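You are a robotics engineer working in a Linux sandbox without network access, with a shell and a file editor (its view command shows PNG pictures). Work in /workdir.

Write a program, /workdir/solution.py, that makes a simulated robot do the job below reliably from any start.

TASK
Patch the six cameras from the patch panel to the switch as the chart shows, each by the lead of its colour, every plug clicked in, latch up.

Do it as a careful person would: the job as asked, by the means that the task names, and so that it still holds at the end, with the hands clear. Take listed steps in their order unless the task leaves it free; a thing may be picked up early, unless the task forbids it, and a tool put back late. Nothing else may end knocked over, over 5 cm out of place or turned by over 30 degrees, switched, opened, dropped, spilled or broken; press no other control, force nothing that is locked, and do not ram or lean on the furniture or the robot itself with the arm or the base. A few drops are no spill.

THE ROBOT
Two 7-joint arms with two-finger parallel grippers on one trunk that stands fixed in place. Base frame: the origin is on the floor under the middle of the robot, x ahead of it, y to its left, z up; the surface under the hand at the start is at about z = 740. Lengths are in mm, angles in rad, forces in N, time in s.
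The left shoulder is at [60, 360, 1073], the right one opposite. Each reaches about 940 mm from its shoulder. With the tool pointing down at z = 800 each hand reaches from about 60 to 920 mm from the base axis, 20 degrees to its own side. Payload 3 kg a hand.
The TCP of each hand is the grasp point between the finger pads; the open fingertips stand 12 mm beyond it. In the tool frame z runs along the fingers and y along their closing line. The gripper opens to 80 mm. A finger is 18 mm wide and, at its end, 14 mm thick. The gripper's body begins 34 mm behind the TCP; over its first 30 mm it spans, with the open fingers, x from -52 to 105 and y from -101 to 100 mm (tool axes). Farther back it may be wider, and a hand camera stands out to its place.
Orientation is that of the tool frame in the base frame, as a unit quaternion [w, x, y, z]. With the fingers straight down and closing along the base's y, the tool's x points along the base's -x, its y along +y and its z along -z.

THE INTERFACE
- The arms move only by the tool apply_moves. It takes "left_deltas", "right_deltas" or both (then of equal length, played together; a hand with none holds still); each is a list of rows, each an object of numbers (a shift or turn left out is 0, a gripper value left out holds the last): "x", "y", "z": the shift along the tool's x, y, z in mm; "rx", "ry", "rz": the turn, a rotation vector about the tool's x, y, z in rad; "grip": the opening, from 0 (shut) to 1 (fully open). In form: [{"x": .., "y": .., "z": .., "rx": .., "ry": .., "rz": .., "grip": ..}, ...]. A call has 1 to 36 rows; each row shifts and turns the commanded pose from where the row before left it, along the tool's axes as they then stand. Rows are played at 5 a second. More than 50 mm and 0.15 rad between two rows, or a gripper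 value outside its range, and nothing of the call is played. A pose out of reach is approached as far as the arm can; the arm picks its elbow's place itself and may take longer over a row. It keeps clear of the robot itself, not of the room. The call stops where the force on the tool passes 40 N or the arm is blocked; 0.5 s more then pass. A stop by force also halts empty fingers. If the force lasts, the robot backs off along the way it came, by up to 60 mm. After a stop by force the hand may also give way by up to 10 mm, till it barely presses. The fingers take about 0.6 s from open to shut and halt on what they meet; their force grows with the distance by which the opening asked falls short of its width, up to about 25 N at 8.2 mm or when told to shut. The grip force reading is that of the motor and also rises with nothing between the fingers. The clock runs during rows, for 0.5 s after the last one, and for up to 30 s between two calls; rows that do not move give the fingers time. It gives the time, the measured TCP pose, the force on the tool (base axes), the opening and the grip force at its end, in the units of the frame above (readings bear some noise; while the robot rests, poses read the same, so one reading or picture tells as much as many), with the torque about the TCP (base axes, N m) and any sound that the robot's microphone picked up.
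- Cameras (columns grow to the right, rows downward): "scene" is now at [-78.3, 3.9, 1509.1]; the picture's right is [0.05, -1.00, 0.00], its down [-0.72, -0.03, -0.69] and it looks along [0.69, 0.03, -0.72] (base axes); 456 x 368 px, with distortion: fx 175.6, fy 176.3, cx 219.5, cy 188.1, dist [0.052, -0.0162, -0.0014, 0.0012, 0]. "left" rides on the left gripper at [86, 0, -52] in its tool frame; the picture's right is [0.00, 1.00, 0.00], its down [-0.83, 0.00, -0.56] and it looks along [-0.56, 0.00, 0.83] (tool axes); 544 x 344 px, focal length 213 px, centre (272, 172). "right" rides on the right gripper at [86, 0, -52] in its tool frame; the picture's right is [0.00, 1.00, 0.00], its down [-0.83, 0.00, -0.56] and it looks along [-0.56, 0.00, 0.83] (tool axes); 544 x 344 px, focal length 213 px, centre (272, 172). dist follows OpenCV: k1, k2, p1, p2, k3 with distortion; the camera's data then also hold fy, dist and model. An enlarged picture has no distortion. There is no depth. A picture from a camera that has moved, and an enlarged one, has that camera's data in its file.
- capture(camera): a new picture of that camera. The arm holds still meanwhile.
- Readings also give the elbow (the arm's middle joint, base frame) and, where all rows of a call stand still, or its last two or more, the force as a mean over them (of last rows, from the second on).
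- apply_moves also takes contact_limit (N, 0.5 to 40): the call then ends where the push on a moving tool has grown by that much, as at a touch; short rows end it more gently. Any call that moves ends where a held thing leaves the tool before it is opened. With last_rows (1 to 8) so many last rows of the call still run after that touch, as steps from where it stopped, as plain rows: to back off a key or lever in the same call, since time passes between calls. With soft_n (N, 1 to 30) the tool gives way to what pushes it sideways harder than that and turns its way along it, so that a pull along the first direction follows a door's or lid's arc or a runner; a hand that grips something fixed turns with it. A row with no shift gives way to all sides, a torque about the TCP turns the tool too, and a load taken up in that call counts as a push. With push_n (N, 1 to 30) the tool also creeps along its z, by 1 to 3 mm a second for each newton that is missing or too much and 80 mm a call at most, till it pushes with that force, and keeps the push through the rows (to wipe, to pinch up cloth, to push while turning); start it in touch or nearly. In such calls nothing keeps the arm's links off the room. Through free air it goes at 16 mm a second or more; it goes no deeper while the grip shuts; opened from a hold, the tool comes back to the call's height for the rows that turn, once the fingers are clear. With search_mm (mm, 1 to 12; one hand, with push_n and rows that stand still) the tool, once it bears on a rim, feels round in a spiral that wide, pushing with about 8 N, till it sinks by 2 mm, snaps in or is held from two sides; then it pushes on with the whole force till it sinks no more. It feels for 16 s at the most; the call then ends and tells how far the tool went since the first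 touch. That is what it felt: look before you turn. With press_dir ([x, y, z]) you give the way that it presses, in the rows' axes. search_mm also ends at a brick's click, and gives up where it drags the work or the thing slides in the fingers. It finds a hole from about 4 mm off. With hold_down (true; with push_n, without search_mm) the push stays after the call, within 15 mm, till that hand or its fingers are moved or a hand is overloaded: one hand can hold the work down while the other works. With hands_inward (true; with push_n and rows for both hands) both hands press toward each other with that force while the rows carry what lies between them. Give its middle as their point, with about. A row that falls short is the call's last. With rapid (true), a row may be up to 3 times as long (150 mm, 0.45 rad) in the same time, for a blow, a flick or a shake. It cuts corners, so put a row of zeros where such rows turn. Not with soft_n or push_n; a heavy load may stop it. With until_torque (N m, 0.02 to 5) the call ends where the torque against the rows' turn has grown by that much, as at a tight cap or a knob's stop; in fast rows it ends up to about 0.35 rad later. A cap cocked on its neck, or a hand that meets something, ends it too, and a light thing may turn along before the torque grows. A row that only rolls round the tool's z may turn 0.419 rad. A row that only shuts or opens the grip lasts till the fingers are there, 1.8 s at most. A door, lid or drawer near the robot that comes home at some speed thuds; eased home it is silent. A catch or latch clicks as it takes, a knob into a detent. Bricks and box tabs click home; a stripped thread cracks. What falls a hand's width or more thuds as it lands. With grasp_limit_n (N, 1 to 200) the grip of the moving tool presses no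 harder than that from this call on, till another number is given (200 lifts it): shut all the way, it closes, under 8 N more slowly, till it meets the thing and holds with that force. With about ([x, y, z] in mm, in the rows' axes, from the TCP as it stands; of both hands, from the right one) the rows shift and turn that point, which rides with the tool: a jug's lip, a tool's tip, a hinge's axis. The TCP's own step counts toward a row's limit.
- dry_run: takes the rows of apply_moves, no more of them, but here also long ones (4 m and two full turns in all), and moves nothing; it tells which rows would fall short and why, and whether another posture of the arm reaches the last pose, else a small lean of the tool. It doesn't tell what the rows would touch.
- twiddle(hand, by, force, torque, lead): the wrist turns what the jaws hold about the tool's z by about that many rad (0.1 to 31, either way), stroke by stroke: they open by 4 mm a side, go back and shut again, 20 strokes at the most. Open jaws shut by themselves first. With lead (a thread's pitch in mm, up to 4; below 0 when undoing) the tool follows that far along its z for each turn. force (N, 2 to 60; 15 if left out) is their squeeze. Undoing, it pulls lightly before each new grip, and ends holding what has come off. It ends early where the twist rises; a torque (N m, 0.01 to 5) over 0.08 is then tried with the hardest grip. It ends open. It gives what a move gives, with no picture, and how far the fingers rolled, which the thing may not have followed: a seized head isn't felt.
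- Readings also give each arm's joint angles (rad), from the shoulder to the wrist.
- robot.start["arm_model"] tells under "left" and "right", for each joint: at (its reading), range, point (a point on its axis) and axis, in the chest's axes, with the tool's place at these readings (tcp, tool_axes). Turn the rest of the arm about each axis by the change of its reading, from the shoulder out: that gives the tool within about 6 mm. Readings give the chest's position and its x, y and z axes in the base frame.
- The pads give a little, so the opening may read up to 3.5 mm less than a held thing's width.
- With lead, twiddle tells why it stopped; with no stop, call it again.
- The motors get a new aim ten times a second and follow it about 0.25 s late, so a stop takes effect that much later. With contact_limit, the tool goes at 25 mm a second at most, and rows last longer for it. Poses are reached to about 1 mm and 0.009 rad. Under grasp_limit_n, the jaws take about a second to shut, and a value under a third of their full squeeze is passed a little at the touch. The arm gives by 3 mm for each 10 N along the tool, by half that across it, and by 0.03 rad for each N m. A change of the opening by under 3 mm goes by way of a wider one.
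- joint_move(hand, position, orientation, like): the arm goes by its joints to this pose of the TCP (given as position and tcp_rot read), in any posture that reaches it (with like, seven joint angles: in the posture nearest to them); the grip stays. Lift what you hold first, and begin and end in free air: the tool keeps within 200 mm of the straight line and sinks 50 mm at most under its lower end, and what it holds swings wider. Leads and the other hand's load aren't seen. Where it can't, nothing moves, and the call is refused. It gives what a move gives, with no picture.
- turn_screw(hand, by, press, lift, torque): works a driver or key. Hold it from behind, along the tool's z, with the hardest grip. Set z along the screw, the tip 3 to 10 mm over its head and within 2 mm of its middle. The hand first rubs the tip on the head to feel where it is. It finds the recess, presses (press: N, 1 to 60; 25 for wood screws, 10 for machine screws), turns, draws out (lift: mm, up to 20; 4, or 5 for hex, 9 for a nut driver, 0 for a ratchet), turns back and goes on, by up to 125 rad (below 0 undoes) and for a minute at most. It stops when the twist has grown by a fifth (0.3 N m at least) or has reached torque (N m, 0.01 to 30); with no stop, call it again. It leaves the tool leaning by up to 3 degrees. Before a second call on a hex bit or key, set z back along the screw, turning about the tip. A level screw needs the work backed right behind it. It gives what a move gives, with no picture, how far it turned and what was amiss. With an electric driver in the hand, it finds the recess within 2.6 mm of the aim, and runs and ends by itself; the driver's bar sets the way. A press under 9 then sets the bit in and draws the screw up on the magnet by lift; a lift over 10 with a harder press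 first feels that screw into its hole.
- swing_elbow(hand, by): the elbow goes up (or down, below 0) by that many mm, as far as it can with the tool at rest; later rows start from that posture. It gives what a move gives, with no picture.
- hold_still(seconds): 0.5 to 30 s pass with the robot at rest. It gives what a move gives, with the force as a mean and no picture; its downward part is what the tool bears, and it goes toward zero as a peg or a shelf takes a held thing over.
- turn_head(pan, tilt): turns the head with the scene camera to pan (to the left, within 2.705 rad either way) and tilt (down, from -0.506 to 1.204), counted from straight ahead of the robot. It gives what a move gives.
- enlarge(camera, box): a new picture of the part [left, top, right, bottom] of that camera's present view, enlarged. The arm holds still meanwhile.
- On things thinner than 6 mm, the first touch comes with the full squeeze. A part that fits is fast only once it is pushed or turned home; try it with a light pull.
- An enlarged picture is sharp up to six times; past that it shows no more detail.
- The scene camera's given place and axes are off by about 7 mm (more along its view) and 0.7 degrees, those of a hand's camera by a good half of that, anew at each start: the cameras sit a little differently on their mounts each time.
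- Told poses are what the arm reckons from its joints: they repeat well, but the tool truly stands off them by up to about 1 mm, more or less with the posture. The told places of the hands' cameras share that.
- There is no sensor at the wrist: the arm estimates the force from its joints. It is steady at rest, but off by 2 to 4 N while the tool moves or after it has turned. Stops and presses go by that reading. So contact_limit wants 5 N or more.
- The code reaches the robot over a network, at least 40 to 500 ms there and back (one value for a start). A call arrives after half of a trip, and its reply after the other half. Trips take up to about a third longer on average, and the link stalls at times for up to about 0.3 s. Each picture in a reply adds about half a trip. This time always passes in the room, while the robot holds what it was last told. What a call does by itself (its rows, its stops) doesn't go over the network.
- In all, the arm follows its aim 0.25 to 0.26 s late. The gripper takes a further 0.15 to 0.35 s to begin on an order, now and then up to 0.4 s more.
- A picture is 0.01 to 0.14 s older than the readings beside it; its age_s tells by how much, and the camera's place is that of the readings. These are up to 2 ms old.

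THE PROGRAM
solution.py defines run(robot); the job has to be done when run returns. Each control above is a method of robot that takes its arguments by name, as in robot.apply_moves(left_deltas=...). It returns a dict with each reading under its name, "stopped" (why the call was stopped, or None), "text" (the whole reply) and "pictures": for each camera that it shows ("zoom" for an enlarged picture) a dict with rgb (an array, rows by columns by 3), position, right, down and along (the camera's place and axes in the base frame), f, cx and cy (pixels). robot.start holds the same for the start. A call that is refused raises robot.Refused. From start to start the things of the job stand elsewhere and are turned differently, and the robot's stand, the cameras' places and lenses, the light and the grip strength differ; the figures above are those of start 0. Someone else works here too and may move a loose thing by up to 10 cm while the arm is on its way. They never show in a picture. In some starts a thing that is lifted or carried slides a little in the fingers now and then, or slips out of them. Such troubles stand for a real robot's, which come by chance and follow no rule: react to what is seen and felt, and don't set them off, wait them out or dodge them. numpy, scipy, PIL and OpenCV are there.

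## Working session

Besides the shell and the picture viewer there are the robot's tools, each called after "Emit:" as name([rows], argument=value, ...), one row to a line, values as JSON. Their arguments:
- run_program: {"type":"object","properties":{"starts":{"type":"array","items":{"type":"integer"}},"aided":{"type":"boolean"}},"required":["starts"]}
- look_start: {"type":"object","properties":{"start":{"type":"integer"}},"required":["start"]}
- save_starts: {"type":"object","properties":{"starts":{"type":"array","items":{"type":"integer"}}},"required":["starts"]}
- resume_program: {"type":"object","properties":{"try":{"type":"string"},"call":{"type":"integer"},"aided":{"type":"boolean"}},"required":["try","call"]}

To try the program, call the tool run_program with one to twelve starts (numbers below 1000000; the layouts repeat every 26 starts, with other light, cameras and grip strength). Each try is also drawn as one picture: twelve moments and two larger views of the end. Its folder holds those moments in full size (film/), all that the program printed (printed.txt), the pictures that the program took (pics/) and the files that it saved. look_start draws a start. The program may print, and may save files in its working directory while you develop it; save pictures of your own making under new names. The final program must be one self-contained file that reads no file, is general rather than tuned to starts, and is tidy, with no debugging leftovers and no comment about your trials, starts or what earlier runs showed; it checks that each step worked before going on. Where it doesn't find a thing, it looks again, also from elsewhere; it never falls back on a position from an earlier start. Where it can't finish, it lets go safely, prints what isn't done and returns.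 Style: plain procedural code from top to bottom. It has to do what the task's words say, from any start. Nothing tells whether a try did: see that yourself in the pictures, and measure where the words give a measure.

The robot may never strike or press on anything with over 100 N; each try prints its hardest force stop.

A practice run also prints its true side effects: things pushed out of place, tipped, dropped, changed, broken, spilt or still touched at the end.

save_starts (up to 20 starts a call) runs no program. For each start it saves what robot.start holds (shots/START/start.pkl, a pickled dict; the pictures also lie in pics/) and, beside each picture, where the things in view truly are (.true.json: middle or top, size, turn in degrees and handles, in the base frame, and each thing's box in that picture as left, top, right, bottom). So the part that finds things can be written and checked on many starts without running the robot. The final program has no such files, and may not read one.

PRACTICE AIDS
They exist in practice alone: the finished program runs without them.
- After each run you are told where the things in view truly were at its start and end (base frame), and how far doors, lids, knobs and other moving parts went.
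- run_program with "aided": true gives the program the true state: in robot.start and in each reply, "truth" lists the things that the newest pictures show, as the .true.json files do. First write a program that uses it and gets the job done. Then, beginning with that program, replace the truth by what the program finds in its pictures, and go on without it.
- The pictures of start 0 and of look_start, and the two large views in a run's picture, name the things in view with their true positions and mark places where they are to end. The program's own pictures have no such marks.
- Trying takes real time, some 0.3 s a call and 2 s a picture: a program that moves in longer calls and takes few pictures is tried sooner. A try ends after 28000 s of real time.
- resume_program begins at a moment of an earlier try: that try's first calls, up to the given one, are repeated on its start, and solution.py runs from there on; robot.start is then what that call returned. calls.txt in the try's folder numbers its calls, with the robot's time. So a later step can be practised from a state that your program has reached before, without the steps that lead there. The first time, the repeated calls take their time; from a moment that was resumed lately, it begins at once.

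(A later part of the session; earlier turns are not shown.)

View /workdir/pics/m3.png

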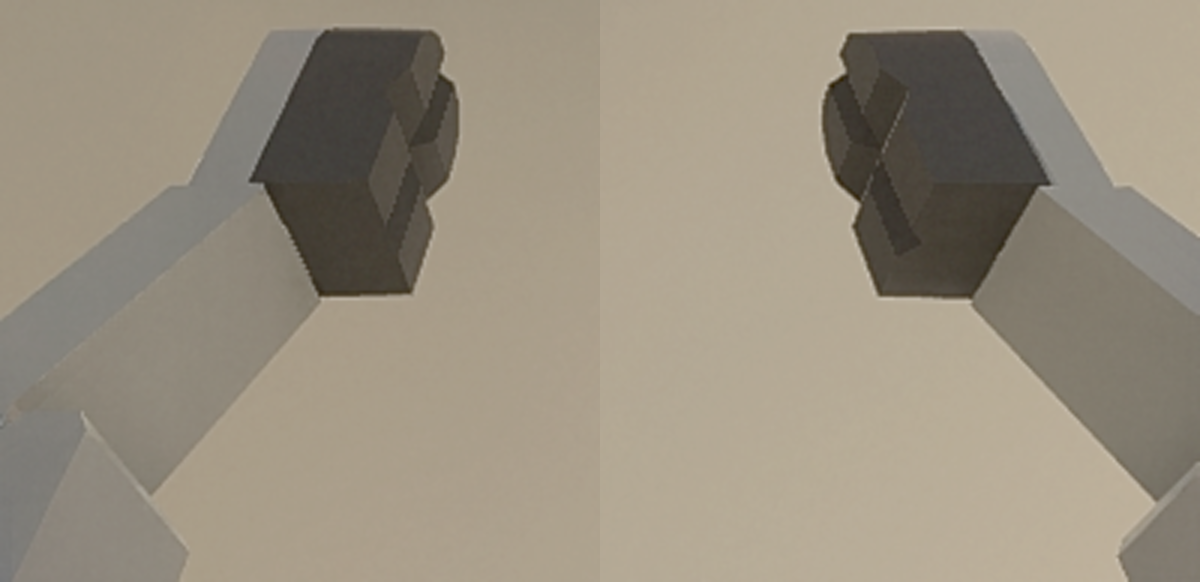

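```bash
cd /workdir/dev; wc -l src/*; cat src/10_head.py src/15_dev.py src/20_motion.py src/30_camera.py
```

```text
   63 src/10_head.py
   15 src/15_dev.py
  170 src/20_motion.py
   51 src/30_camera.py
   62 src/40_cabinet.py
   53 src/50_chart.py
  203 src/60_leads.py
   83 src/65_setup.py
   78 src/70_looking.py
   91 src/75_laying.py
  146 src/80_plugging.py
   59 src/90_job.py
 1074 total
"""Patch six cameras from the panel to the switch as the chart shows.

The hands find the cabinet and read the chart. They spread the leads toward the robot, so that no plug
stays where the finished loops will hang. Then each plug is taken by its boot and felt into its jack.

Lengths are in mm, angles in degrees. Places are in the cabinet's frame: its origin is on the mat under
the middle of the cabinet's face, with x into the cabinet, y to the left and z up. A hand's pose is
[x, y, z, yaw, pitch]; at yaw and pitch 0 the fingers point down with the camera behind them, and
a positive pitch points them forward.
"""
import itertools

import cv2
import numpy as np
from scipy.optimize import least_squares, linear_sum_assignment
from scipy.spatial.transform import Rotation

SIDE = {'left': 1, 'right': -1}
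OTHER = {'left': 'right', 'right': 'left'}
SHOULDER = np.array([60, 360, 1073])   # the left one, in the base frame

# The cabinet, the chart and the mat.
JACKS = np.r_[192 - 28 * np.arange(6), 4 - 28 * np.arange(8)]   # y of the panel's jacks, then the switch's
PANEL_JACKS = 6
RIM_Z = 39.3            # middle of a jack's white rim
JACK_Z = 38.0           # axis of a seated plug
MAT_FRONT, MAT_SIDE, MAT_THICKNESS = -255, 340, 8
CHART_FOOT = np.array([93, 0, RIM_Z])
CHART_UP = np.array([1, 0, 1]) / np.sqrt(2)
CHART_HALVES, CHART_ROWS = (0, 207), (118.5, 87, 55.5)   # right ends of the rows; their way up the chart

# Strength and hue of each lead's colour against grey, in the plane of chroma().
COLOURS = {name: strength * np.exp(1j * np.radians(hue)) for name, strength, hue in [
    ('orange', .88, 61), ('red', .82, 34), ('pink', .33, 5), ('purple', .44, 301), ('teal', .6, 212),
    ('white', 0, 0)]}
TABLE_TINT, WHITE_TINT = -.18 - .28j, -.02 + .04j

# A plug, about the middle of its boot, with x toward the tip and z toward the latch. Each part is coloured (1),
# the white latch (2) or the gap before the tip (3), and is given by cross-sections (x, half width, bottom, top).
PLUG_PARTS = [(label, np.array([(x, y, z) for x, half, *heights in sections for y in (-half, half) for z in heights]))
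              for label, sections in [
                  (3, [(29, 5, -2, 2), (43, 6, -2, 2)]),
                  (1, [(-32, 2.5, -1.5, 1.5), (-19, 2.5, -1.5, 1.5)]),
                  (1, [(-19, 3.5, -2.7, 2.7), (-7, 5.2, -3.8, 3.8)]),
                  (1, [(-7, 5.2, -3.8, 3.8), (-4, 6.4, -4.7, 4.7), (6, 6.4, -4.7, 4.7)]),
                  (1, [(6, 3.8, -2, 2), (11.5, 3.8, -2, 2)]),
                  (2, [(5, 1.6, 6.7, 7.5), (14.5, 1.6, 5.2, 6)]),
                  (2, [(14.5, 3, 5.2, 6), (25.3, 3, 3.4, 4.3)])]]
TIP = 26                # from the boot's middle to the tip
SEATED_X = -13.8        # the boot's middle when the plug is home

LEG = 239               # from a folded lead's bend to its boots

CLEAR_Z = 100           # a hand at this height clears the cabinet and the leads
BOOT_OPENING, CABLE_OPENING = 22, 14
JACK_OPENING = 13.7     # frees a seated plug without pressing on its neighbours
FRONT_VIEW = [-200, -20, 200, 0, 30]   # a pose from which the whole cabinet shows
# Where the plugs of the left side are spread to, as (x, y, heading); the right side is its mirror image.
FAN = [(-443, 177, -149), (-387, 156, -143), (-343, 137, -137), (-291, 125, -133), (-208, 93, -118), (-158, 83, -114)]

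X, Y, Z = np.eye(3)
state = {}

import os, pickle, time, json  #dev
np.set_printoptions(precision=1, suppress=True, linewidth=220)  #dev
def log(*a):  #dev
    with open('log.txt', 'a') as f: print(*a, file=f)  #dev
USUAL = ('position', 'tcp_rot', 'wrist_force', 'torque', 'width', 'gripper_force', 'joint', 'elbow', 'chest', 'head', 'mean force', 't: ', 'stops so far')  #dev
def extra(r): return [l for l in r['text'].split('\n') if not any(u in l.split(':')[0] + ': ' for u in USUAL) or 'stopped' in l or 'reach' in l]  #dev
def keep(name, thing):  #dev
    state['kept'] = state.get('kept', 0) + 1  #dev
    pickle.dump(thing, open('k%03d_%s.pkl' % (state['kept'], name), 'wb')); log('   kept k%03d_%s' % (state['kept'], name))  #dev
def true_plug(hand, colour, plug, truth=None, frame=None):  #dev
    frame = state['frame'][hand] if frame is None else frame; mid = plug[:3] + 3.5 * plug_axes(plug)[:, 0]  #dev
    ts = [(into_frame(frame, np.array(t['centre']), np.eye(3))[0], t) for t in truth or state.get('truth') or [] if colour + ' patch plug' in t['name']]  #dev
    if not ts: return ''  #dev
    p, t = min(ts, key=lambda a: np.linalg.norm(a[0] - mid)); d = mid - p  #dev
    return 'TRUE err %s dyaw %.1f tilt %d h %d' % (np.array([d @ ahead(plug[3]), d @ ahead(plug[3] + 90), d[2]]), wrapped(plug[3] - t['yaw'] - 90 + frame[3]), t['tilt'] - 90, t['foot_top_z'][1] - t['foot_top_z'][0])  #dev

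# ---------------------------------------------------------------- moving

def turned(rotation_vector):
    return Rotation.from_rotvec(rotation_vector).as_matrix()


def turn_between(axes, other_axes):
    return Rotation.from_matrix(axes.T @ other_axes).as_rotvec()


def wrapped(angle, middle=0):
    return (angle - middle + 180) % 360 - 180 + middle


def ahead(heading):
    """The level unit vector, or vectors, of a heading."""
    angle = np.radians(heading)
    return np.stack([np.cos(angle), np.sin(angle), 0 * angle], -1)


def tool_axes(yaw, pitch):
    return Rotation.from_euler('ZY', [yaw, 180 - pitch], degrees=True).as_matrix()


def into_frame(frame, place, axes):
    """A place and axes of the base frame, as seen from frame, which is [x, y, z, yaw]."""
    back = turned(-np.radians(frame[3]) * Z)
    return back @ (place - frame[:3]), back @ axes


def told(hand):
    """The tool's place and axes in the base frame, as last read."""
    w, x, y, z = state['reading'][hand + '_tcp_rot']
    return np.array(state['reading'][hand + '_position']), Rotation.from_quat([x, y, z, w]).as_matrix()


def as_pose(hand, place, axes):
    place, axes = into_frame(state['frame'][hand], place, axes)
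    yaw, pitch = np.degrees(np.arctan2([-axes[0, 1], -axes[2, 0]], [axes[1, 1], -axes[2, 2]]))
    return np.r_[place, wrapped(yaw, -45 * SIDE[hand]), pitch]


def pose_of(hand):
    return as_pose(hand, *told(hand))


def rows_through(hand, stops, widest_turn=7.5):
    """Rows that lead through stops, each (pose, mm a row), and the commanded place and axes after them."""
    frame = state['frame'][hand]
    to_base = turned(np.radians(frame[3]) * Z)
    place, axes = state['aim'][hand]
    last, rows = as_pose(hand, place, axes), []
    for pose, step in stops:
        way = np.asarray(pose) - last
        count = int(max(np.linalg.norm(way[:3]) / step, np.hypot(*way[3:]) / widest_turn)) + 1
        for goal in np.linspace(last, pose, count + 1)[1:]:
            shift = np.round(axes.T @ (frame[:3] + to_base @ goal[:3] - place), 1)
            turn = np.round(turn_between(axes, to_base @ tool_axes(*goal[3:])), 3)
            place, axes = place + axes @ shift, axes @ turned(turn)
            rows.append(dict(zip(('x', 'y', 'z', 'rx', 'ry', 'rz'), np.r_[shift, turn].tolist())))
        last = last + way
    return rows, (place, axes)


def play(hand, rows, aim, **options):
    """Play rows that end at aim and keep track of the commanded pose. True if the hand got there."""
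    for first in range(0, len(rows), 36):
        reply = state['robot'].apply_moves(**{hand + '_deltas': rows[first:first + 36]}, **options)
        state['reading'] = reply
        state['clicks'] += 'snap' in reply['text']
        if reply['stopped']:
            break
    place, axes = told(hand)
    arrived = not reply['stopped'] and np.linalg.norm(place - aim[0]) < 6
    share = .4 if arrived else 1
    state['aim'][hand] = aim[0] + share * (place - aim[0]), aim[1] @ turned(share * turn_between(aim[1], axes))
    log('    %s t %.1f' % (hand, reply['t']), 'aim', as_pose(hand, *aim), 'err', pose_of(hand) - as_pose(hand, *aim), 'F', reply[hand + '_wrist_force'], 'w', reply[hand + '_width'], 'el', np.round(reply[hand + '_elbow']), 'q', np.array(reply[hand + '_joint angles']), extra(reply) or '')  #dev
    return arrived


def move(hand, *stops, opening=None, rest=0, **options):
    rows, aim = rows_through(hand, stops)
    if opening is not None:
        rows[0]['grip'] = opening / 80
    return play(hand, rows + [{'x': 0}] * rest, aim, **options)


def nudge(hand, shift, step, **options):
    return move(hand, (as_pose(hand, *state['aim'][hand]) + np.r_[shift, 0, 0], step), **options)


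def width_of(hand):
    return state['reading'][hand + '_width']


def grip(hand, opening):
    if not play(hand, [{'grip': opening / 80}], state['aim'][hand]):
        play(hand, [{'grip': opening / 80}], state['aim'][hand])
    return width_of(hand)


def in_reach(hand, *poses):
    rows, _ = rows_through(hand, [(pose, 150) for pose in poses], widest_turn=40)
    return 'fall short' not in state['robot'].dry_run(**{hand + '_deltas': rows})['text']


def raised(pose, height=CLEAR_Z):
    return np.r_[pose[:2], height, pose[3:]]


def from_shoulder(hand, place):
    """The level way from a hand's shoulder to a place."""
    shoulder, _ = into_frame(state['frame'][hand], SHOULDER * [1, SIDE[hand], 1], np.eye(3))
    return (place[:3] - shoulder) * [1, 1, 0]


def cramped(hand, place):
    return np.linalg.norm(from_shoulder(hand, place)) < 380


def hand_near(place):
    """The hand on the side of a place, unless that lies too close to its shoulder."""
    hand = 'left' if place[1] > 0 else 'right'
    return OTHER[hand] if cramped(hand, place) else hand


def rise(hand):
    """Lift a hand clear of everything, and away from its shoulder where the elbow could not fold further."""
    pose = pose_of(hand)
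    if pose[2] < CLEAR_Z - 5:
        way = from_shoulder(hand, pose)
        outward = np.r_[way * max(350 / np.linalg.norm(way) - 1, 0), 0, 0]
        move(hand, (raised(pose, max(pose[2], 35)), 15), (raised(pose) + outward, 25))


def park(hand, aside=400):
    """Put a hand high up on its own side, and unwind its arm if that has become twisted."""
    goal, joints = np.array([-200, aside * SIDE[hand], 250, 0, 0]), hand + '_joint angles'
    if np.abs(pose_of(hand) - goal).max() < 10:
        return
    rise(hand)
    _, (place, axes) = rows_through(hand, [(goal, 45)])
    if not move(hand, (goal, 45)) or np.abs(state['reading'][joints])[[0, 2, 4]].max() > 1.1:
        try:
            state['reading'] = state['robot'].joint_move(
                hand=hand, position=place.tolist(), like=list(state['robot'].start[joints]),
                orientation=np.roll(Rotation.from_matrix(axes).as_quat(), 1).tolist())
            log('  unwound', hand, state['reading']['t'], state['reading'][joints], extra(state['reading']))  #dev
        except state['robot'].Refused:
            log('  UNWIND REFUSED')  #dev
            return
        state['aim'][hand] = told(hand)


def travel(hand, pose, **options):
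    """Go to a pose in the air, over the cabinet and the leads, with the other hand out of the way."""
    park(OTHER[hand])
    rise(hand)
    if move(hand, (pose, 45), **options):
        return True
    park(hand)
    return move(hand, (pose, 45), **options)


def clears_cabinet(pose):
    """Whether the gripper's body stays off the cabinet at that pose."""
    underside = grid(-34 * Z, X, Y, np.linspace(-52, 105, 9), np.linspace(-101, 101, 9))
    x, y, z = (pose[:3] + underside @ tool_axes(*pose[3:]).T).T
    return not np.any((x > -8) & (abs(y) < 235) & (z < 75))

# ---------------------------------------------------------------- cameras

def placed(picture, frame, mount):
    """A picture as a camera in the cabinet's frame. mount corrects its told place and axes (mm, degrees)."""
    axes = np.column_stack([picture['right'], picture['down'], picture['along']])
    eye, axes = into_frame(frame, picture['position'] + axes @ mount[:3], axes @ turned(np.radians(mount[3:])))
    return {'eye': eye, 'axes': axes, 'f': picture['f'], 'rgb': picture['rgb'],
            'centre': np.array([picture['cx'], picture['cy']]) - .5}


def project(camera, points):
    seen = (points - camera['eye']) @ camera['axes']
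    return camera['centre'] + camera['f'] * seen[..., :2] / np.maximum(seen[..., 2:], 1)


def sample(camera, image, points, border=cv2.BORDER_CONSTANT):
    """What an image of that camera holds at a two-dimensional array of points."""
    return cv2.remap(image, project(camera, points).astype(np.float32), None, cv2.INTER_LINEAR, borderMode=border)


def grid(origin, right, down, columns, rows):
    return origin + columns[None, :, None] * right + rows[:, None, None] * down


def face_view(camera, columns, rows):
    """The cabinet's face in grey, seen straight on: columns run to the right, rows down from the rims."""
    return sample(camera, camera['rgb'], grid(RIM_Z * Z, -Y, -Z, columns, rows)).mean(2, dtype=np.float32)


def picture_of(hand, box):
    reply = state['robot'].enlarge(camera=hand, box=[int(edge) for edge in box])
    state['truth'] = reply.get('truth')  #dev
    return reply['pictures']['zoom']


def look(hand, points):
    """A picture from where the hand is, enlarged to just hold the points."""
    place, axes = into_frame(state['frame'][hand], *told(hand))
    camera = {'eye': place + axes @ [86, 0, -52], 'axes': axes @ [[0, -.83, -.56], [1, 0, 0], [0, -.56, .83]],
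              'f': 213, 'centre': np.array([272, 172])}
    pixels = np.clip(project(camera, np.reshape(points, (-1, 3))), 10, [534, 334])
    picture = picture_of(hand, np.r_[pixels.min(0) - 10, pixels.max(0) + 10])
    return placed(picture, state['frame'][hand], state['mount'][hand])


def chroma(rgb):
    """Colour without brightness, as a complex number whose angle is the hue."""
    red, green, blue = np.moveaxis(np.log(np.float32(rgb) + 8), -1, 0)
    return (red - green) / 2 ** .5 + 1j * (red + green - 2 * blue) / 6 ** .5
```

```bash
cd /workdir/dev; cat src/65_setup.py src/70_looking.py src/75_laying.py
```

```text
# ---------------------------------------------------------------- getting to know the place

def find_cabinet():
    """Set both hands' frames roughly on the cabinet. False if it does not show from anywhere."""
    park('right', 340)
    for pose in (FRONT_VIEW, [-150, -20, 160, -10, 30], [-150, 80, 160, 0, 30], [-260, 0, 180, 0, 35]):
        move('left', (pose, 45), opening=80, rest=2)
        fit, frame = search_cabinet(picture_of('left', [72, 20, 472, 273]), state['frame']['left'][2])
        log('cabinet', round(float(fit), 2), frame)  #dev
        if fit > .42:
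            state['frame'] = {hand: frame for hand in SIDE}
            return True
    return False


def calibrate(hand):
    """Fit a hand's frame and camera mount to its pads and the jacks; give the labels of its own jacks, or None."""
    side, guess, old_mount = SIDE[hand], state['frame'][hand], state['mount'][hand]
    own = np.arange(PANEL_JACKS) if hand == 'left' else np.arange(PANEL_JACKS, len(JACKS))
    park(OTHER[hand])
    move(hand, ([-130, 90 * side, 230, 0, 35], 45), opening=80, rest=2)
    picture, (place, axes) = picture_of(hand, [112, 142, 432, 344]), told(hand)
    corners = np.array([[.7, -width_of(hand) / 2, 16], [.7, width_of(hand) / 2, 16]])
    pads, sightings = (picture, place + corners @ axes.T, find_pads(picture)), []
    for x, y, z, yaw, pitch in ([-55, 100, 150, 0, 5], [-65, 140, 115, -40, 20], [-65, 60, 115, 30, 20],
                                [-35, 105, 100, 0, 35]):
        move(hand, ([x, y * side, z, yaw * side, pitch], 30), rest=2)
        picture = picture_of(hand, [72, 20, 472, 273])
        state['frame'][hand], state['mount'][hand] = fit_frame(guess, pads, sightings)
        sightings.append((picture, *find_rims(placed(picture, state['frame'][hand], state['mount'][hand]), 10)))
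    state['frame'][hand], state['mount'][hand] = frame, mount = fit_frame(guess, pads, sightings)
    log('calibrated', hand, [len(s[1]) for s in sightings], frame.round(2).tolist(), mount.round(2).tolist()); keep('cal_' + hand, (guess, pads, sightings))  #dev
    if sum(len(places) for _, places, _ in sightings) < 16:
        state['frame'][hand], state['mount'][hand] = guess, old_mount
        return None
    high = placed(sightings[0][0], frame, mount)
    mat = sample(high, high['rgb'], grid(0 * X, -X, side * Y, np.arange(40, 130), np.arange(0, 220)))
    state['grey'][hand] = chroma(np.median(mat, (0, 1)))
    labels = []
    for jacks in np.split(own, 2):
        camera = look(hand, grid(RIM_Z * Z, Y, Z, JACKS[jacks[[0, -1]]] + [12, -12], np.array([10, 24])))
        labels += [label_of(camera, jack) for jack in jacks]
    return labels


def read_chart(hand, labels):
    """The two jacks of each colour, or None if the chart cannot be read."""
    park(OTHER[hand])
    for pose in ([-110, -20, 215, 0, 35], [-60, -40, 200, 0, 40], [-160, 0, 240, 0, 35]):
        move(hand, (pose, 30), rest=2)
        entries = []
        for shift in CHART_HALVES:
            camera = look(hand, grid(CHART_FOOT, -Y, CHART_UP, np.array([-200, -8]) + shift, np.array([40, 135])))
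            entries += [chart_entry(camera, CHART_FOOT - shift * Y + way * CHART_UP) for way in CHART_ROWS]
        chart, fit = match_chart(entries, labels)
        if fit > .8:
            return chart
    return None


def follow_cabinet():
    """Note how the cabinet's labels look; in later calls, move the frames along if it has been shifted."""
    travel('left', FRONT_VIEW, opening=80, rest=2)
    picture, frame = picture_of('left', [72, 20, 472, 273]), state['frame']['left']
    keep('follow', (picture, frame, state['mount']['left'], state.get('label_strip')))  #dev

    def strip(shift, reach=0):
        camera = placed(picture, frame + shift, state['mount']['left'])
        return face_view(camera, np.arange(-225. - reach, 226 + reach), np.arange(-30., -9))

    def fits(shift, reach=0):
        return cv2.matchTemplate(strip(shift, reach), state['label_strip'], cv2.TM_CCOEFF_NORMED)[0]

    state.setdefault('label_strip', strip(0))
    shifts = np.array(list(itertools.product(range(-111, 112, 3), [0.], [0], range(-20, 21))))
    shift = max(shifts, key=lambda shift: fits(shift, 110).max())
    shift[:3] += (fits(shift, 110).argmax() - 110) * ahead(frame[3] + shift[3] - 90)
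    fit, shift = climb(lambda shift: fits(shift)[0], shift, np.diag([2, 1, 0, .5]))
    log('  FOLLOW', shift, '%.2f' % fit)  #dev
    if fit > .7 and np.abs(shift * [1, 1, 0, 3]).max() > 2:
        state['frame'] = {hand: state['frame'][hand] + shift for hand in SIDE}



# ---------------------------------------------------------------- looking for plugs

def survey(hand, x=-250, y=0):
    """A wide picture of the leads on and near a hand's side of the table."""
    travel(hand, [x, y * SIDE[hand], 300, -90 * SIDE[hand], -22], rest=2)
    camera = placed(picture_of(hand, [100, 0, 444, 217]), state['frame'][hand], state['mount'][hand])
    keep('survey', (camera, state['grey'][hand], state['frame'][hand], state['truth']))  #dev
    state['overview'] = with_maps(camera, state['grey'][hand])
    return state['overview']


def in_a_jack(plug):
    """Whether what seems a loose plug is rather one that sticks in a jack."""
    return plug[0] > -60 and (plug[2] > 25 or abs(wrapped(plug[3])) > 135)


def loose_plugs(colour, count, mistakes):
    """Where count plugs of a lead seem to lie, apart from the places that were mistaken for one."""
    own, found = state['owner'][colour], []
    for hand, viewpoint in itertools.product((own, OTHER[own]), [(-250, 0), (-190, 150)]):
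        sightings = sorted(found + search_plugs(survey(hand, *viewpoint), colour), key=lambda seen: -seen[0])
        found = []
        for score, plug in sightings:
            others = mistakes + [kept for _, kept in found]
            if not in_a_jack(plug) and all(np.linalg.norm(plug[:2] - other[:2]) > 12 for other in others):
                found.append((score, plug))
        log('  seen', colour, *['%.2f %s' % (a, p[[0, 1, 3]].astype(int)) for a, p in found[:4]])  #dev
        if sum(score > .48 for score, _ in found) >= count:
            break
    return [plug for _, plug in found[:count]]


def stereo(hand, place, yaw, pitch=0, **options):
    """Two close pictures of a place, taken side by side."""
    cameras = []
    for aside in (-35, 35):
        travel(hand, np.r_[(place + aside * ahead(yaw + 90))[:2], 125, yaw, pitch], rest=2)
        corners = grid(place, ahead(yaw), ahead(yaw + 90), np.array([-70, 70]), np.array([-60, 60]))
        cameras.append(with_maps(look(hand, corners), state['grey'][hand], **options))
    return cameras


def inspect(hand, colour, guess, yaw, pitch=0):
    """Look closely at what seemed a plug. Gives its pose, or None, and the two cameras."""
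    cameras = stereo(hand, guess[:3] - 15 * ahead(guess[3]), yaw, pitch)
    keep('inspect_' + colour, ([{k: v for k, v in c.items() if k != 'maps'} for c in cameras], state['grey'][hand], state['frame'][hand], state['truth'], guess))  #dev
    plug, fit = best_plug(cameras, colour, guess)
    log('  inspected', colour, plug, 'fit %.2f' % fit, 'guess', guess[[0, 1, 3]], true_plug(hand, colour, plug))  #dev
    return (plug if fit > .25 and not in_a_jack(plug) else None), cameras


def best_plug(cameras, colour, guess):
    """The plug near a guess, whichever way round it lies, and its likeness."""
    seen = [plug for _, plug in search_plugs(cameras[1], colour) if np.linalg.norm(plug[:2] - guess[:2]) < 25]
    starts = [guess, guess + [0, 0, 0, 180, 0, 0]] + seen[:1]
    plug, fit = max((fit_plug(cameras, colour, start) for start in starts), key=lambda found: found[1])
    plug[3] = wrapped(plug[3], guess[3])
    return plug, fit


def seat_of(jack):
    return np.array([SEATED_X, JACKS[jack], JACK_Z, 0, 0, 0])


def hand_for(jack):
    return min(SIDE, key=lambda hand: np.linalg.norm(from_shoulder(hand, seat_of(jack))))


def plug_in_jack(colour, jack):
    """The plug of that colour that sticks in a jack, however far, or None."""
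    cameras = stereo(hand_for(jack), seat_of(jack)[:3] - 30 * X, 0, 12, up_to_x=55)
    near = [around(camera, seat_of(jack)) for camera in cameras]
    plugs = [seat_of(jack) + np.r_[shift, 0, 0, 0] for shift in itertools.product(range(-14, 3), (-1, 0, 1), (-1, 1))]
    plug = max(plugs, key=lambda plug: likeness(near, colour, plug))
    log('  in jack', colour, jack, (plug - seat_of(jack))[:3], '%.2f' % likeness(near, colour, plug)); keep('jack_%s_%d' % (colour, jack), ([{k: v for k, v in c.items() if k != 'maps'} for c in cameras], state['grey'][hand_for(jack)]))  #dev
    return plug if likeness(near, colour, plug) > .2 else None


# ---------------------------------------------------------------- laying leads out

def easy_yaw(hand, heading):
    """Of the two yaws that set the fingers across a heading, the one that suits the wrist."""
    return wrapped(2 * heading, -120 * SIDE[hand]) / 2


def come_down(hand, pose, opening):
    """Lower the fingers from above to a pose just over the ground, the last bit slowly."""
    return (travel(hand, raised(pose), opening=opening)
            and move(hand, (raised(pose, max(pose[2] + 22, 62 if pose[0] > -100 else 0)), 20))
            and move(hand, (pose + [0, 0, 4, 0, 0], 5), (pose, 1.4), contact_limit=12))


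def let_go(hand, opening):
    """Open the fingers and rise. Once over the neighbours they open wide, so that no lead stays caught in them."""
    above = as_pose(hand, *state['aim'][hand]) + [0, 0, 18, 0, 0]
    for wider, limit in ((0, 10), (-.5, 12), (.6, 14), (0, 25)):
        grip(hand, opening + wider)
        if move(hand, (above, 4), contact_limit=limit):
            break
        log('  CAUGHT')  #dev
    grip(hand, 70)
    rise(hand)


def cable_spot(cameras, colour, plug, turn):
    """The best spot [x, y, z, heading] for the fingers on the cable behind a plug, and their pose there."""
    cable = trace_cable(cameras, colour, np.r_[plug[:3] - 26 * plug_axes(plug)[:, 0], plug[3]])
    choices = []
    for index, spot in enumerate(cable[min(1, len(cable) - 1):]):
        ground = ground_at(grid(spot[:3], X, Y, np.array([-22, 22]), np.array([-22, 22]))).max()
        pose = np.r_[spot[:2], max(ground + 12.8, spot[2] + 5), spot[3] + turn, 0]
        cost = crowding(cameras, colour, spot, CABLE_OPENING) + .01 * index + (not clears_cabinet(pose))
        choices.append((cost, spot, pose))
    log('  cable', len(cable), np.array([100 * c[0] for c in choices]).astype(int), min(choices, key=lambda choice: choice[0])[1])  #dev
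    return min(choices, key=lambda choice: choice[0])[1:]


def swing(pose, plug, goal):
    """Poses that take a hand along with a plug to goal, round the bend of its lead."""
    poses = []
    bend, new_bend = (end[:3] * [1, 1, 0] - LEG * ahead(end[3]) for end in (plug, goal))
    for share in (1 / 3, 2 / 3, 1):
        turn = share * wrapped(goal[3] - plug[3])
        place = bend + share * (new_bend - bend) + turned(np.radians(turn) * Z) @ (pose[:3] - bend)
        poses.append(np.r_[place, pose[3] + turn, pose[4]])
    return poses


def rake(hand, spot, plug, goal):
    """With shut fingers, draw a cable out from where the hand has no room to grasp it."""
    place = spot[:3] - 12 * ahead(spot[3]) + 17 * X
    pose = np.array([min(place[0], -48 if state['seated'] else -25), place[1], 15.6, 0, 28])
    if come_down(hand, pose, 0):
        way = swing(pose - [9, 0, 0, 0, 0], plug, goal)
        move(hand, *[(np.r_[stop[:3], 0, 28], 8) for stop in way], contact_limit=10)
    nudge(hand, [3, 0, 20], 10)
    rise(hand)


def lay_out(hand, cameras, colour, plug, goal):
    """Take a plug by its cable and lay it down at goal."""
    spot, pose = cable_spot(cameras, colour, plug, easy_yaw(hand, plug[3]) - plug[3])
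    if not clears_cabinet(pose):
        rake(hand, spot, plug, goal)
        return
    if come_down(hand, pose, CABLE_OPENING) and 1.5 < grip(hand, 0) < 7:
        way = swing(pose, plug, goal)
        height, guard = (pose[2] + 45, {'contact_limit': 10}) if state['seated'] else (pose[2] + 12, {})
        ground = ground_at(grid(way[-1][:3], X, Y, np.array([-22, 22]), np.zeros(1))).max()
        move(hand, (raised(pose, height), 12), *[(raised(stop, height), 25) for stop in way],
             (raised(way[-1], ground + 22), 12), (raised(way[-1], ground + 16.5), 3), **guard)
    let_go(hand, 26)


def spread(hand):
    """Fan out the plugs on a hand's side toward the robot, and note how far out each lead lies."""
    camera, side = survey(hand), SIDE[hand]
    seen = [(colour, plug) for colour in COLOURS for score, plug in search_plugs(camera, colour)[:2]
            if score > .42 and plug[1] * side > 0]
    for (colour, guess), (x, y, heading) in zip(sorted(seen, key=lambda found: found[1][0]), FAN):
        log('SPREAD', colour, 't', state['reading']['t'])  #dev
        state['owner'][colour], state['lies_at'][colour] = hand, x
        goal = np.array([x, y * side, 0, heading * side])
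        worker = hand_near(goal)
        plug, cameras = inspect(worker, colour, guess, easy_yaw(worker, guess[3]))
        if plug is not None:
            lay_out(worker, cameras, colour, plug, goal)
```

```bash
cd /workdir/dev; cat src/80_plugging.py src/90_job.py
```

```text
# ---------------------------------------------------------------- plugging in

def boot_pose(plug, turn, lean):
    """The pose that holds a plug's boot. turn is the yaw against the plug; the fingers lean toward its tip."""
    lean = np.clip(lean + plug[4], -16, 16)
    reach_down = 12 * np.cos(np.radians(lean)) + 9 * abs(np.sin(np.radians(lean)))
    above = max(ground_at(plug) + .8 - plug[2], -4.8) + reach_down
    place = plug[:3] + above * (Z - np.tan(np.radians(lean)) * ahead(plug[3]))
    return np.r_[place, plug[3] + turn, -lean if turn else lean]


def carried(pose, plug, goal):
    """The hand's pose once the plug, which it holds at pose, lies level at goal."""
    offset = (pose[:3] - plug[:3]) @ plug_axes(np.r_[plug[:5], 0]) * [1, 0, 1]
    turn = 180 * round((pose[3] - plug[3]) / 180)
    return np.r_[goal[:3] + plug_axes(goal) @ offset, goal[3] + turn, pose[4] + (plug[4] if turn else -plug[4])]


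def choose_hold(plug, jack):
    """A hand, turn and lean with which both the plug and the jack are in reach, or None."""
    nearer = 'left' if jack < PANEL_JACKS else 'right'
    for hand in (nearer, OTHER[nearer]):
        park(OTHER[hand])
        for turn, lean in itertools.product((0, -180 * SIDE[hand]), (15,) if cramped(hand, plug) else (8, 15)):
            pose = boot_pose(plug, turn, lean)
            home = carried(pose, plug, seat_of(jack))
            overturned = raised(pose) + [0, 0, 0, 6 * np.sign(plug[3]), 0]
            if (abs(pose[3] + 45 * SIDE[hand]) < 172 and clears_cabinet(pose)
                    and in_reach(hand, overturned, pose, raised(pose), raised(home), home + [12, 0, 0, 0, 0])):
                return hand, turn, lean
    return None


def holds_boot(hand):
    return 11 < width_of(hand) < 14


def push_home(hand, home, search):
    """Push the held plug toward its jack, feeling round that far. True if it goes in and withstands a pull."""
    way_in, clicks = state['aim'][hand][1].T @ ahead(state['frame'][hand][3]), state['clicks']
    play(hand, [{'x': 0}], state['aim'][hand], push_n=7, search_mm=search, press_dir=way_in.tolist())
    deepest = pose_of(hand)
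    nudge(hand, -5 * X, .6, contact_limit=7)
    log('  FELT', hand, 'yaw', round(home[3]), 'click', state['clicks'] > clicks, 'off', deepest - home, 'pulled %.1f' % (deepest[0] - pose_of(hand)[0]), 'w', width_of(hand))  #dev
    inside = state['clicks'] > clicks or deepest[0] > home[0] - 3 and np.abs(deepest - home)[1:3].max() < 5
    if not inside or pose_of(hand)[0] < deepest[0] - 2.8:
        return False
    move(hand, (deepest, 1))
    return True


def feel_into(hand, home):
    """Bring the held plug down before its jack and try a few spots till it is in."""
    if not move(hand, (home + [-26, 0, 16, 0, 0], 14), (home + [-26, 0, 0, 0, 0], 5)):
        return False
    for search, lift in ((3, 0), (5, 0), (5, 3), (5, -3)):
        move(hand, (home + [-17, 0, lift, 0, 0], 4), rest=1, contact_limit=10)
        if holds_boot(hand) and push_home(hand, home, search):
            return True
        back = np.r_[home[0] - 26, pose_of(hand)[1:3], home[3:]]
        if not (holds_boot(hand) and move(hand, (back, 3), contact_limit=10)):
            break
    return False


def take_plug(hand, pose):
    if come_down(hand, pose, BOOT_OPENING) and grip(hand, 0) and holds_boot(hand):
        return True
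    log('  FAILED to take; width', width_of(hand))  #dev
    let_go(hand, 26)
    return False


def plug_in(hand, colour, plug, jack):
    """Click the plug that was just taken into its jack. If it slides in the fingers or does not go in, lay it back."""
    pose, width, clicks = as_pose(hand, *state['aim'][hand]), width_of(hand), state['clicks']
    home = carried(pose, plug, seat_of(jack))
    arrived = move(hand, (pose + [0, 0, 15, 0, 0], 8), (raised(pose), 20), (raised(home - [26, 0, 0, 0, 0]), 25), rest=2)
    pushed_in = arrived and width_of(hand) > width - .15 and feel_into(hand, home)
    at_jack = np.linalg.norm((pose_of(hand) - home)[:3]) < 16
    log('  DONE' if pushed_in else '  FAILED to plug in', 'width', width, width_of(hand), 'at jack', at_jack)  #dev
    in_hand = width_of(hand) > 1.5 and not at_jack
    if in_hand and move(hand, (raised(pose_of(hand)), 15), (raised(pose), 25)):
        move(hand, (pose + [0, 0, 3, 0, 0], 5), contact_limit=10)
    let_go(hand, JACK_OPENING if at_jack else 26)
    if pushed_in and state['clicks'] > clicks:
        state['seated'].add(jack)
        return
    follow_cabinet()
    if not in_hand:
        check_jack(colour, jack)


def check_jack(colour, jack):
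    """Look whether a jack holds its plug. One that sticks there but is not fast is pushed home by its cable."""
    plug, hand = plug_in_jack(colour, jack), hand_for(jack)
    if plug is None or plug[0] < SEATED_X - 4:
        state['seated'].discard(jack)
    if plug is not None and jack not in state['seated']:
        pose = np.r_[plug[:3] + [-29, 0, 7], 0, 12]
        if (come_down(hand, pose, CABLE_OPENING) and 1.5 < grip(hand, 0) < 9
                and push_home(hand, carried(pose, plug, seat_of(jack)), 1)):
            state['seated'].add(jack)
        let_go(hand, CABLE_OPENING)


def patch(colour, jacks):
    """Work on a lead till it sits in both of its jacks, or the tries run out."""
    mistakes, missed = [], False
    for _ in range(10):
        if state['reading']['t'] > 2300: return  #dev
        empty = [jack for jack in jacks if jack not in state['seated']]
        if empty: log('PATCH', colour, empty, 't', state['reading']['t']); keep('state', {k: v for k, v in state.items() if k not in ('robot', 'overview')})  #dev
        guesses = loose_plugs(colour, len(empty), mistakes) if empty else []
        if not guesses:
            return
        guess = max(guesses, key=lambda plug: plug[0])
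        # The plug turns toward the cabinet away from the side on which the rest of its lead lies.
        if len(empty) == 2:
            side = SIDE[state['owner'][colour]]
            jack = empty[side < 0]
        else:
            jack = empty[0]
            side = -1 if jack < PANEL_JACKS else 1
        guess[3] = wrapped(guess[3], -80 * side)
        hold = choose_hold(guess, jack)
        log('  hold', hold, 'jack', jack)  #dev
        hand = hold[0] if hold else hand_near(guess)
        view = boot_pose(guess, hold[1], hold[2] * cramped(hand, guess))[3:] if hold else [easy_yaw(hand, guess[3])]
        plug, cameras = inspect(hand, colour, guess, *view)
        if plug is None:
            mistakes.append(guess)
            continue
        mistakes = []
        log('  crowding %.2f' % crowding(cameras, colour, plug, BOOT_OPENING))  #dev
        awkward = abs(plug[4]) > 18 or abs(plug[5]) > 40 or crowding(cameras, colour, plug, BOOT_OPENING) > .035
        if awkward or missed or not hold:
            lay_out(hand, cameras, colour, plug, free_place(state['overview'], plug))
            missed = False
        elif take_plug(hand, boot_pose(plug, *hold[1:])):
            plug_in(hand, colour, plug, jack)
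        else:
            missed = True



# ---------------------------------------------------------------- the job

def get_ready():
    """Find the cabinet, calibrate both hands and read the chart. Gives the chart, or None."""
    for _ in range(2):
        if find_cabinet():
            labels = [calibrate(hand) for hand in SIDE]
            chart = None if None in labels else read_chart('right', labels[0] + labels[1])
            if chart:
                return chart
    return None


def in_order(chart):
    """The leads nearest to the cabinet first; of two, the one whose loop will reach less over the other."""
    def rank(colour):
        return -state['lies_at'][colour], max(-SIDE[state['owner'][colour]] * JACKS[chart[colour]])
    return sorted(chart, key=rank)


def run(robot):
    state.update(robot=robot, reading=robot.start, grey={}, seated=set(), clicks=0,
                 mount={hand: np.zeros(6) for hand in SIDE},
                 frame={hand: np.array([760., 0, 748, 0]) for hand in SIDE},
                 owner=dict.fromkeys(COLOURS, 'left'), lies_at=dict.fromkeys(COLOURS, 0))
    state['aim'] = {hand: told(hand) for hand in SIDE}
    chart = get_ready()
    log(chart)  #dev
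    if not chart:
        print('Nothing is patched: the cabinet or its chart could not be made out.')
        return
    state['mat_frame'] = state['frame']['left']
    follow_cabinet()
    for hand in ('right', 'left'):
        spread(hand)
    follow_cabinet()
    colour_of = {jack: colour for colour, jacks in chart.items() for jack in jacks}
    for _ in range(3):
        for colour in in_order(chart):
            patch(colour, chart[colour])
        log('CHECK t', state['reading']['t'])  #dev
        follow_cabinet()
        for jack in sorted(colour_of):
            check_jack(colour_of[jack], jack)
        missing = sorted(set(colour_of) - state['seated'])
        if not missing:
            break
        break  #dev
    survey('right'); survey('left')  #dev
    for hand in SIDE:
        park(hand)
    for jack in missing:
        place = f'panel jack {jack + 1}' if jack < PANEL_JACKS else f'switch port {jack - PANEL_JACKS + 1}'
        print(f'Not done: the {colour_of[jack]} lead is not in {place}, counted from the left.')
    if not missing:
        print('All six leads are patched; every plug is fast and shows in its jack.')
    log('END', sorted(state['seated']), state['reading']['t'])  #dev
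```

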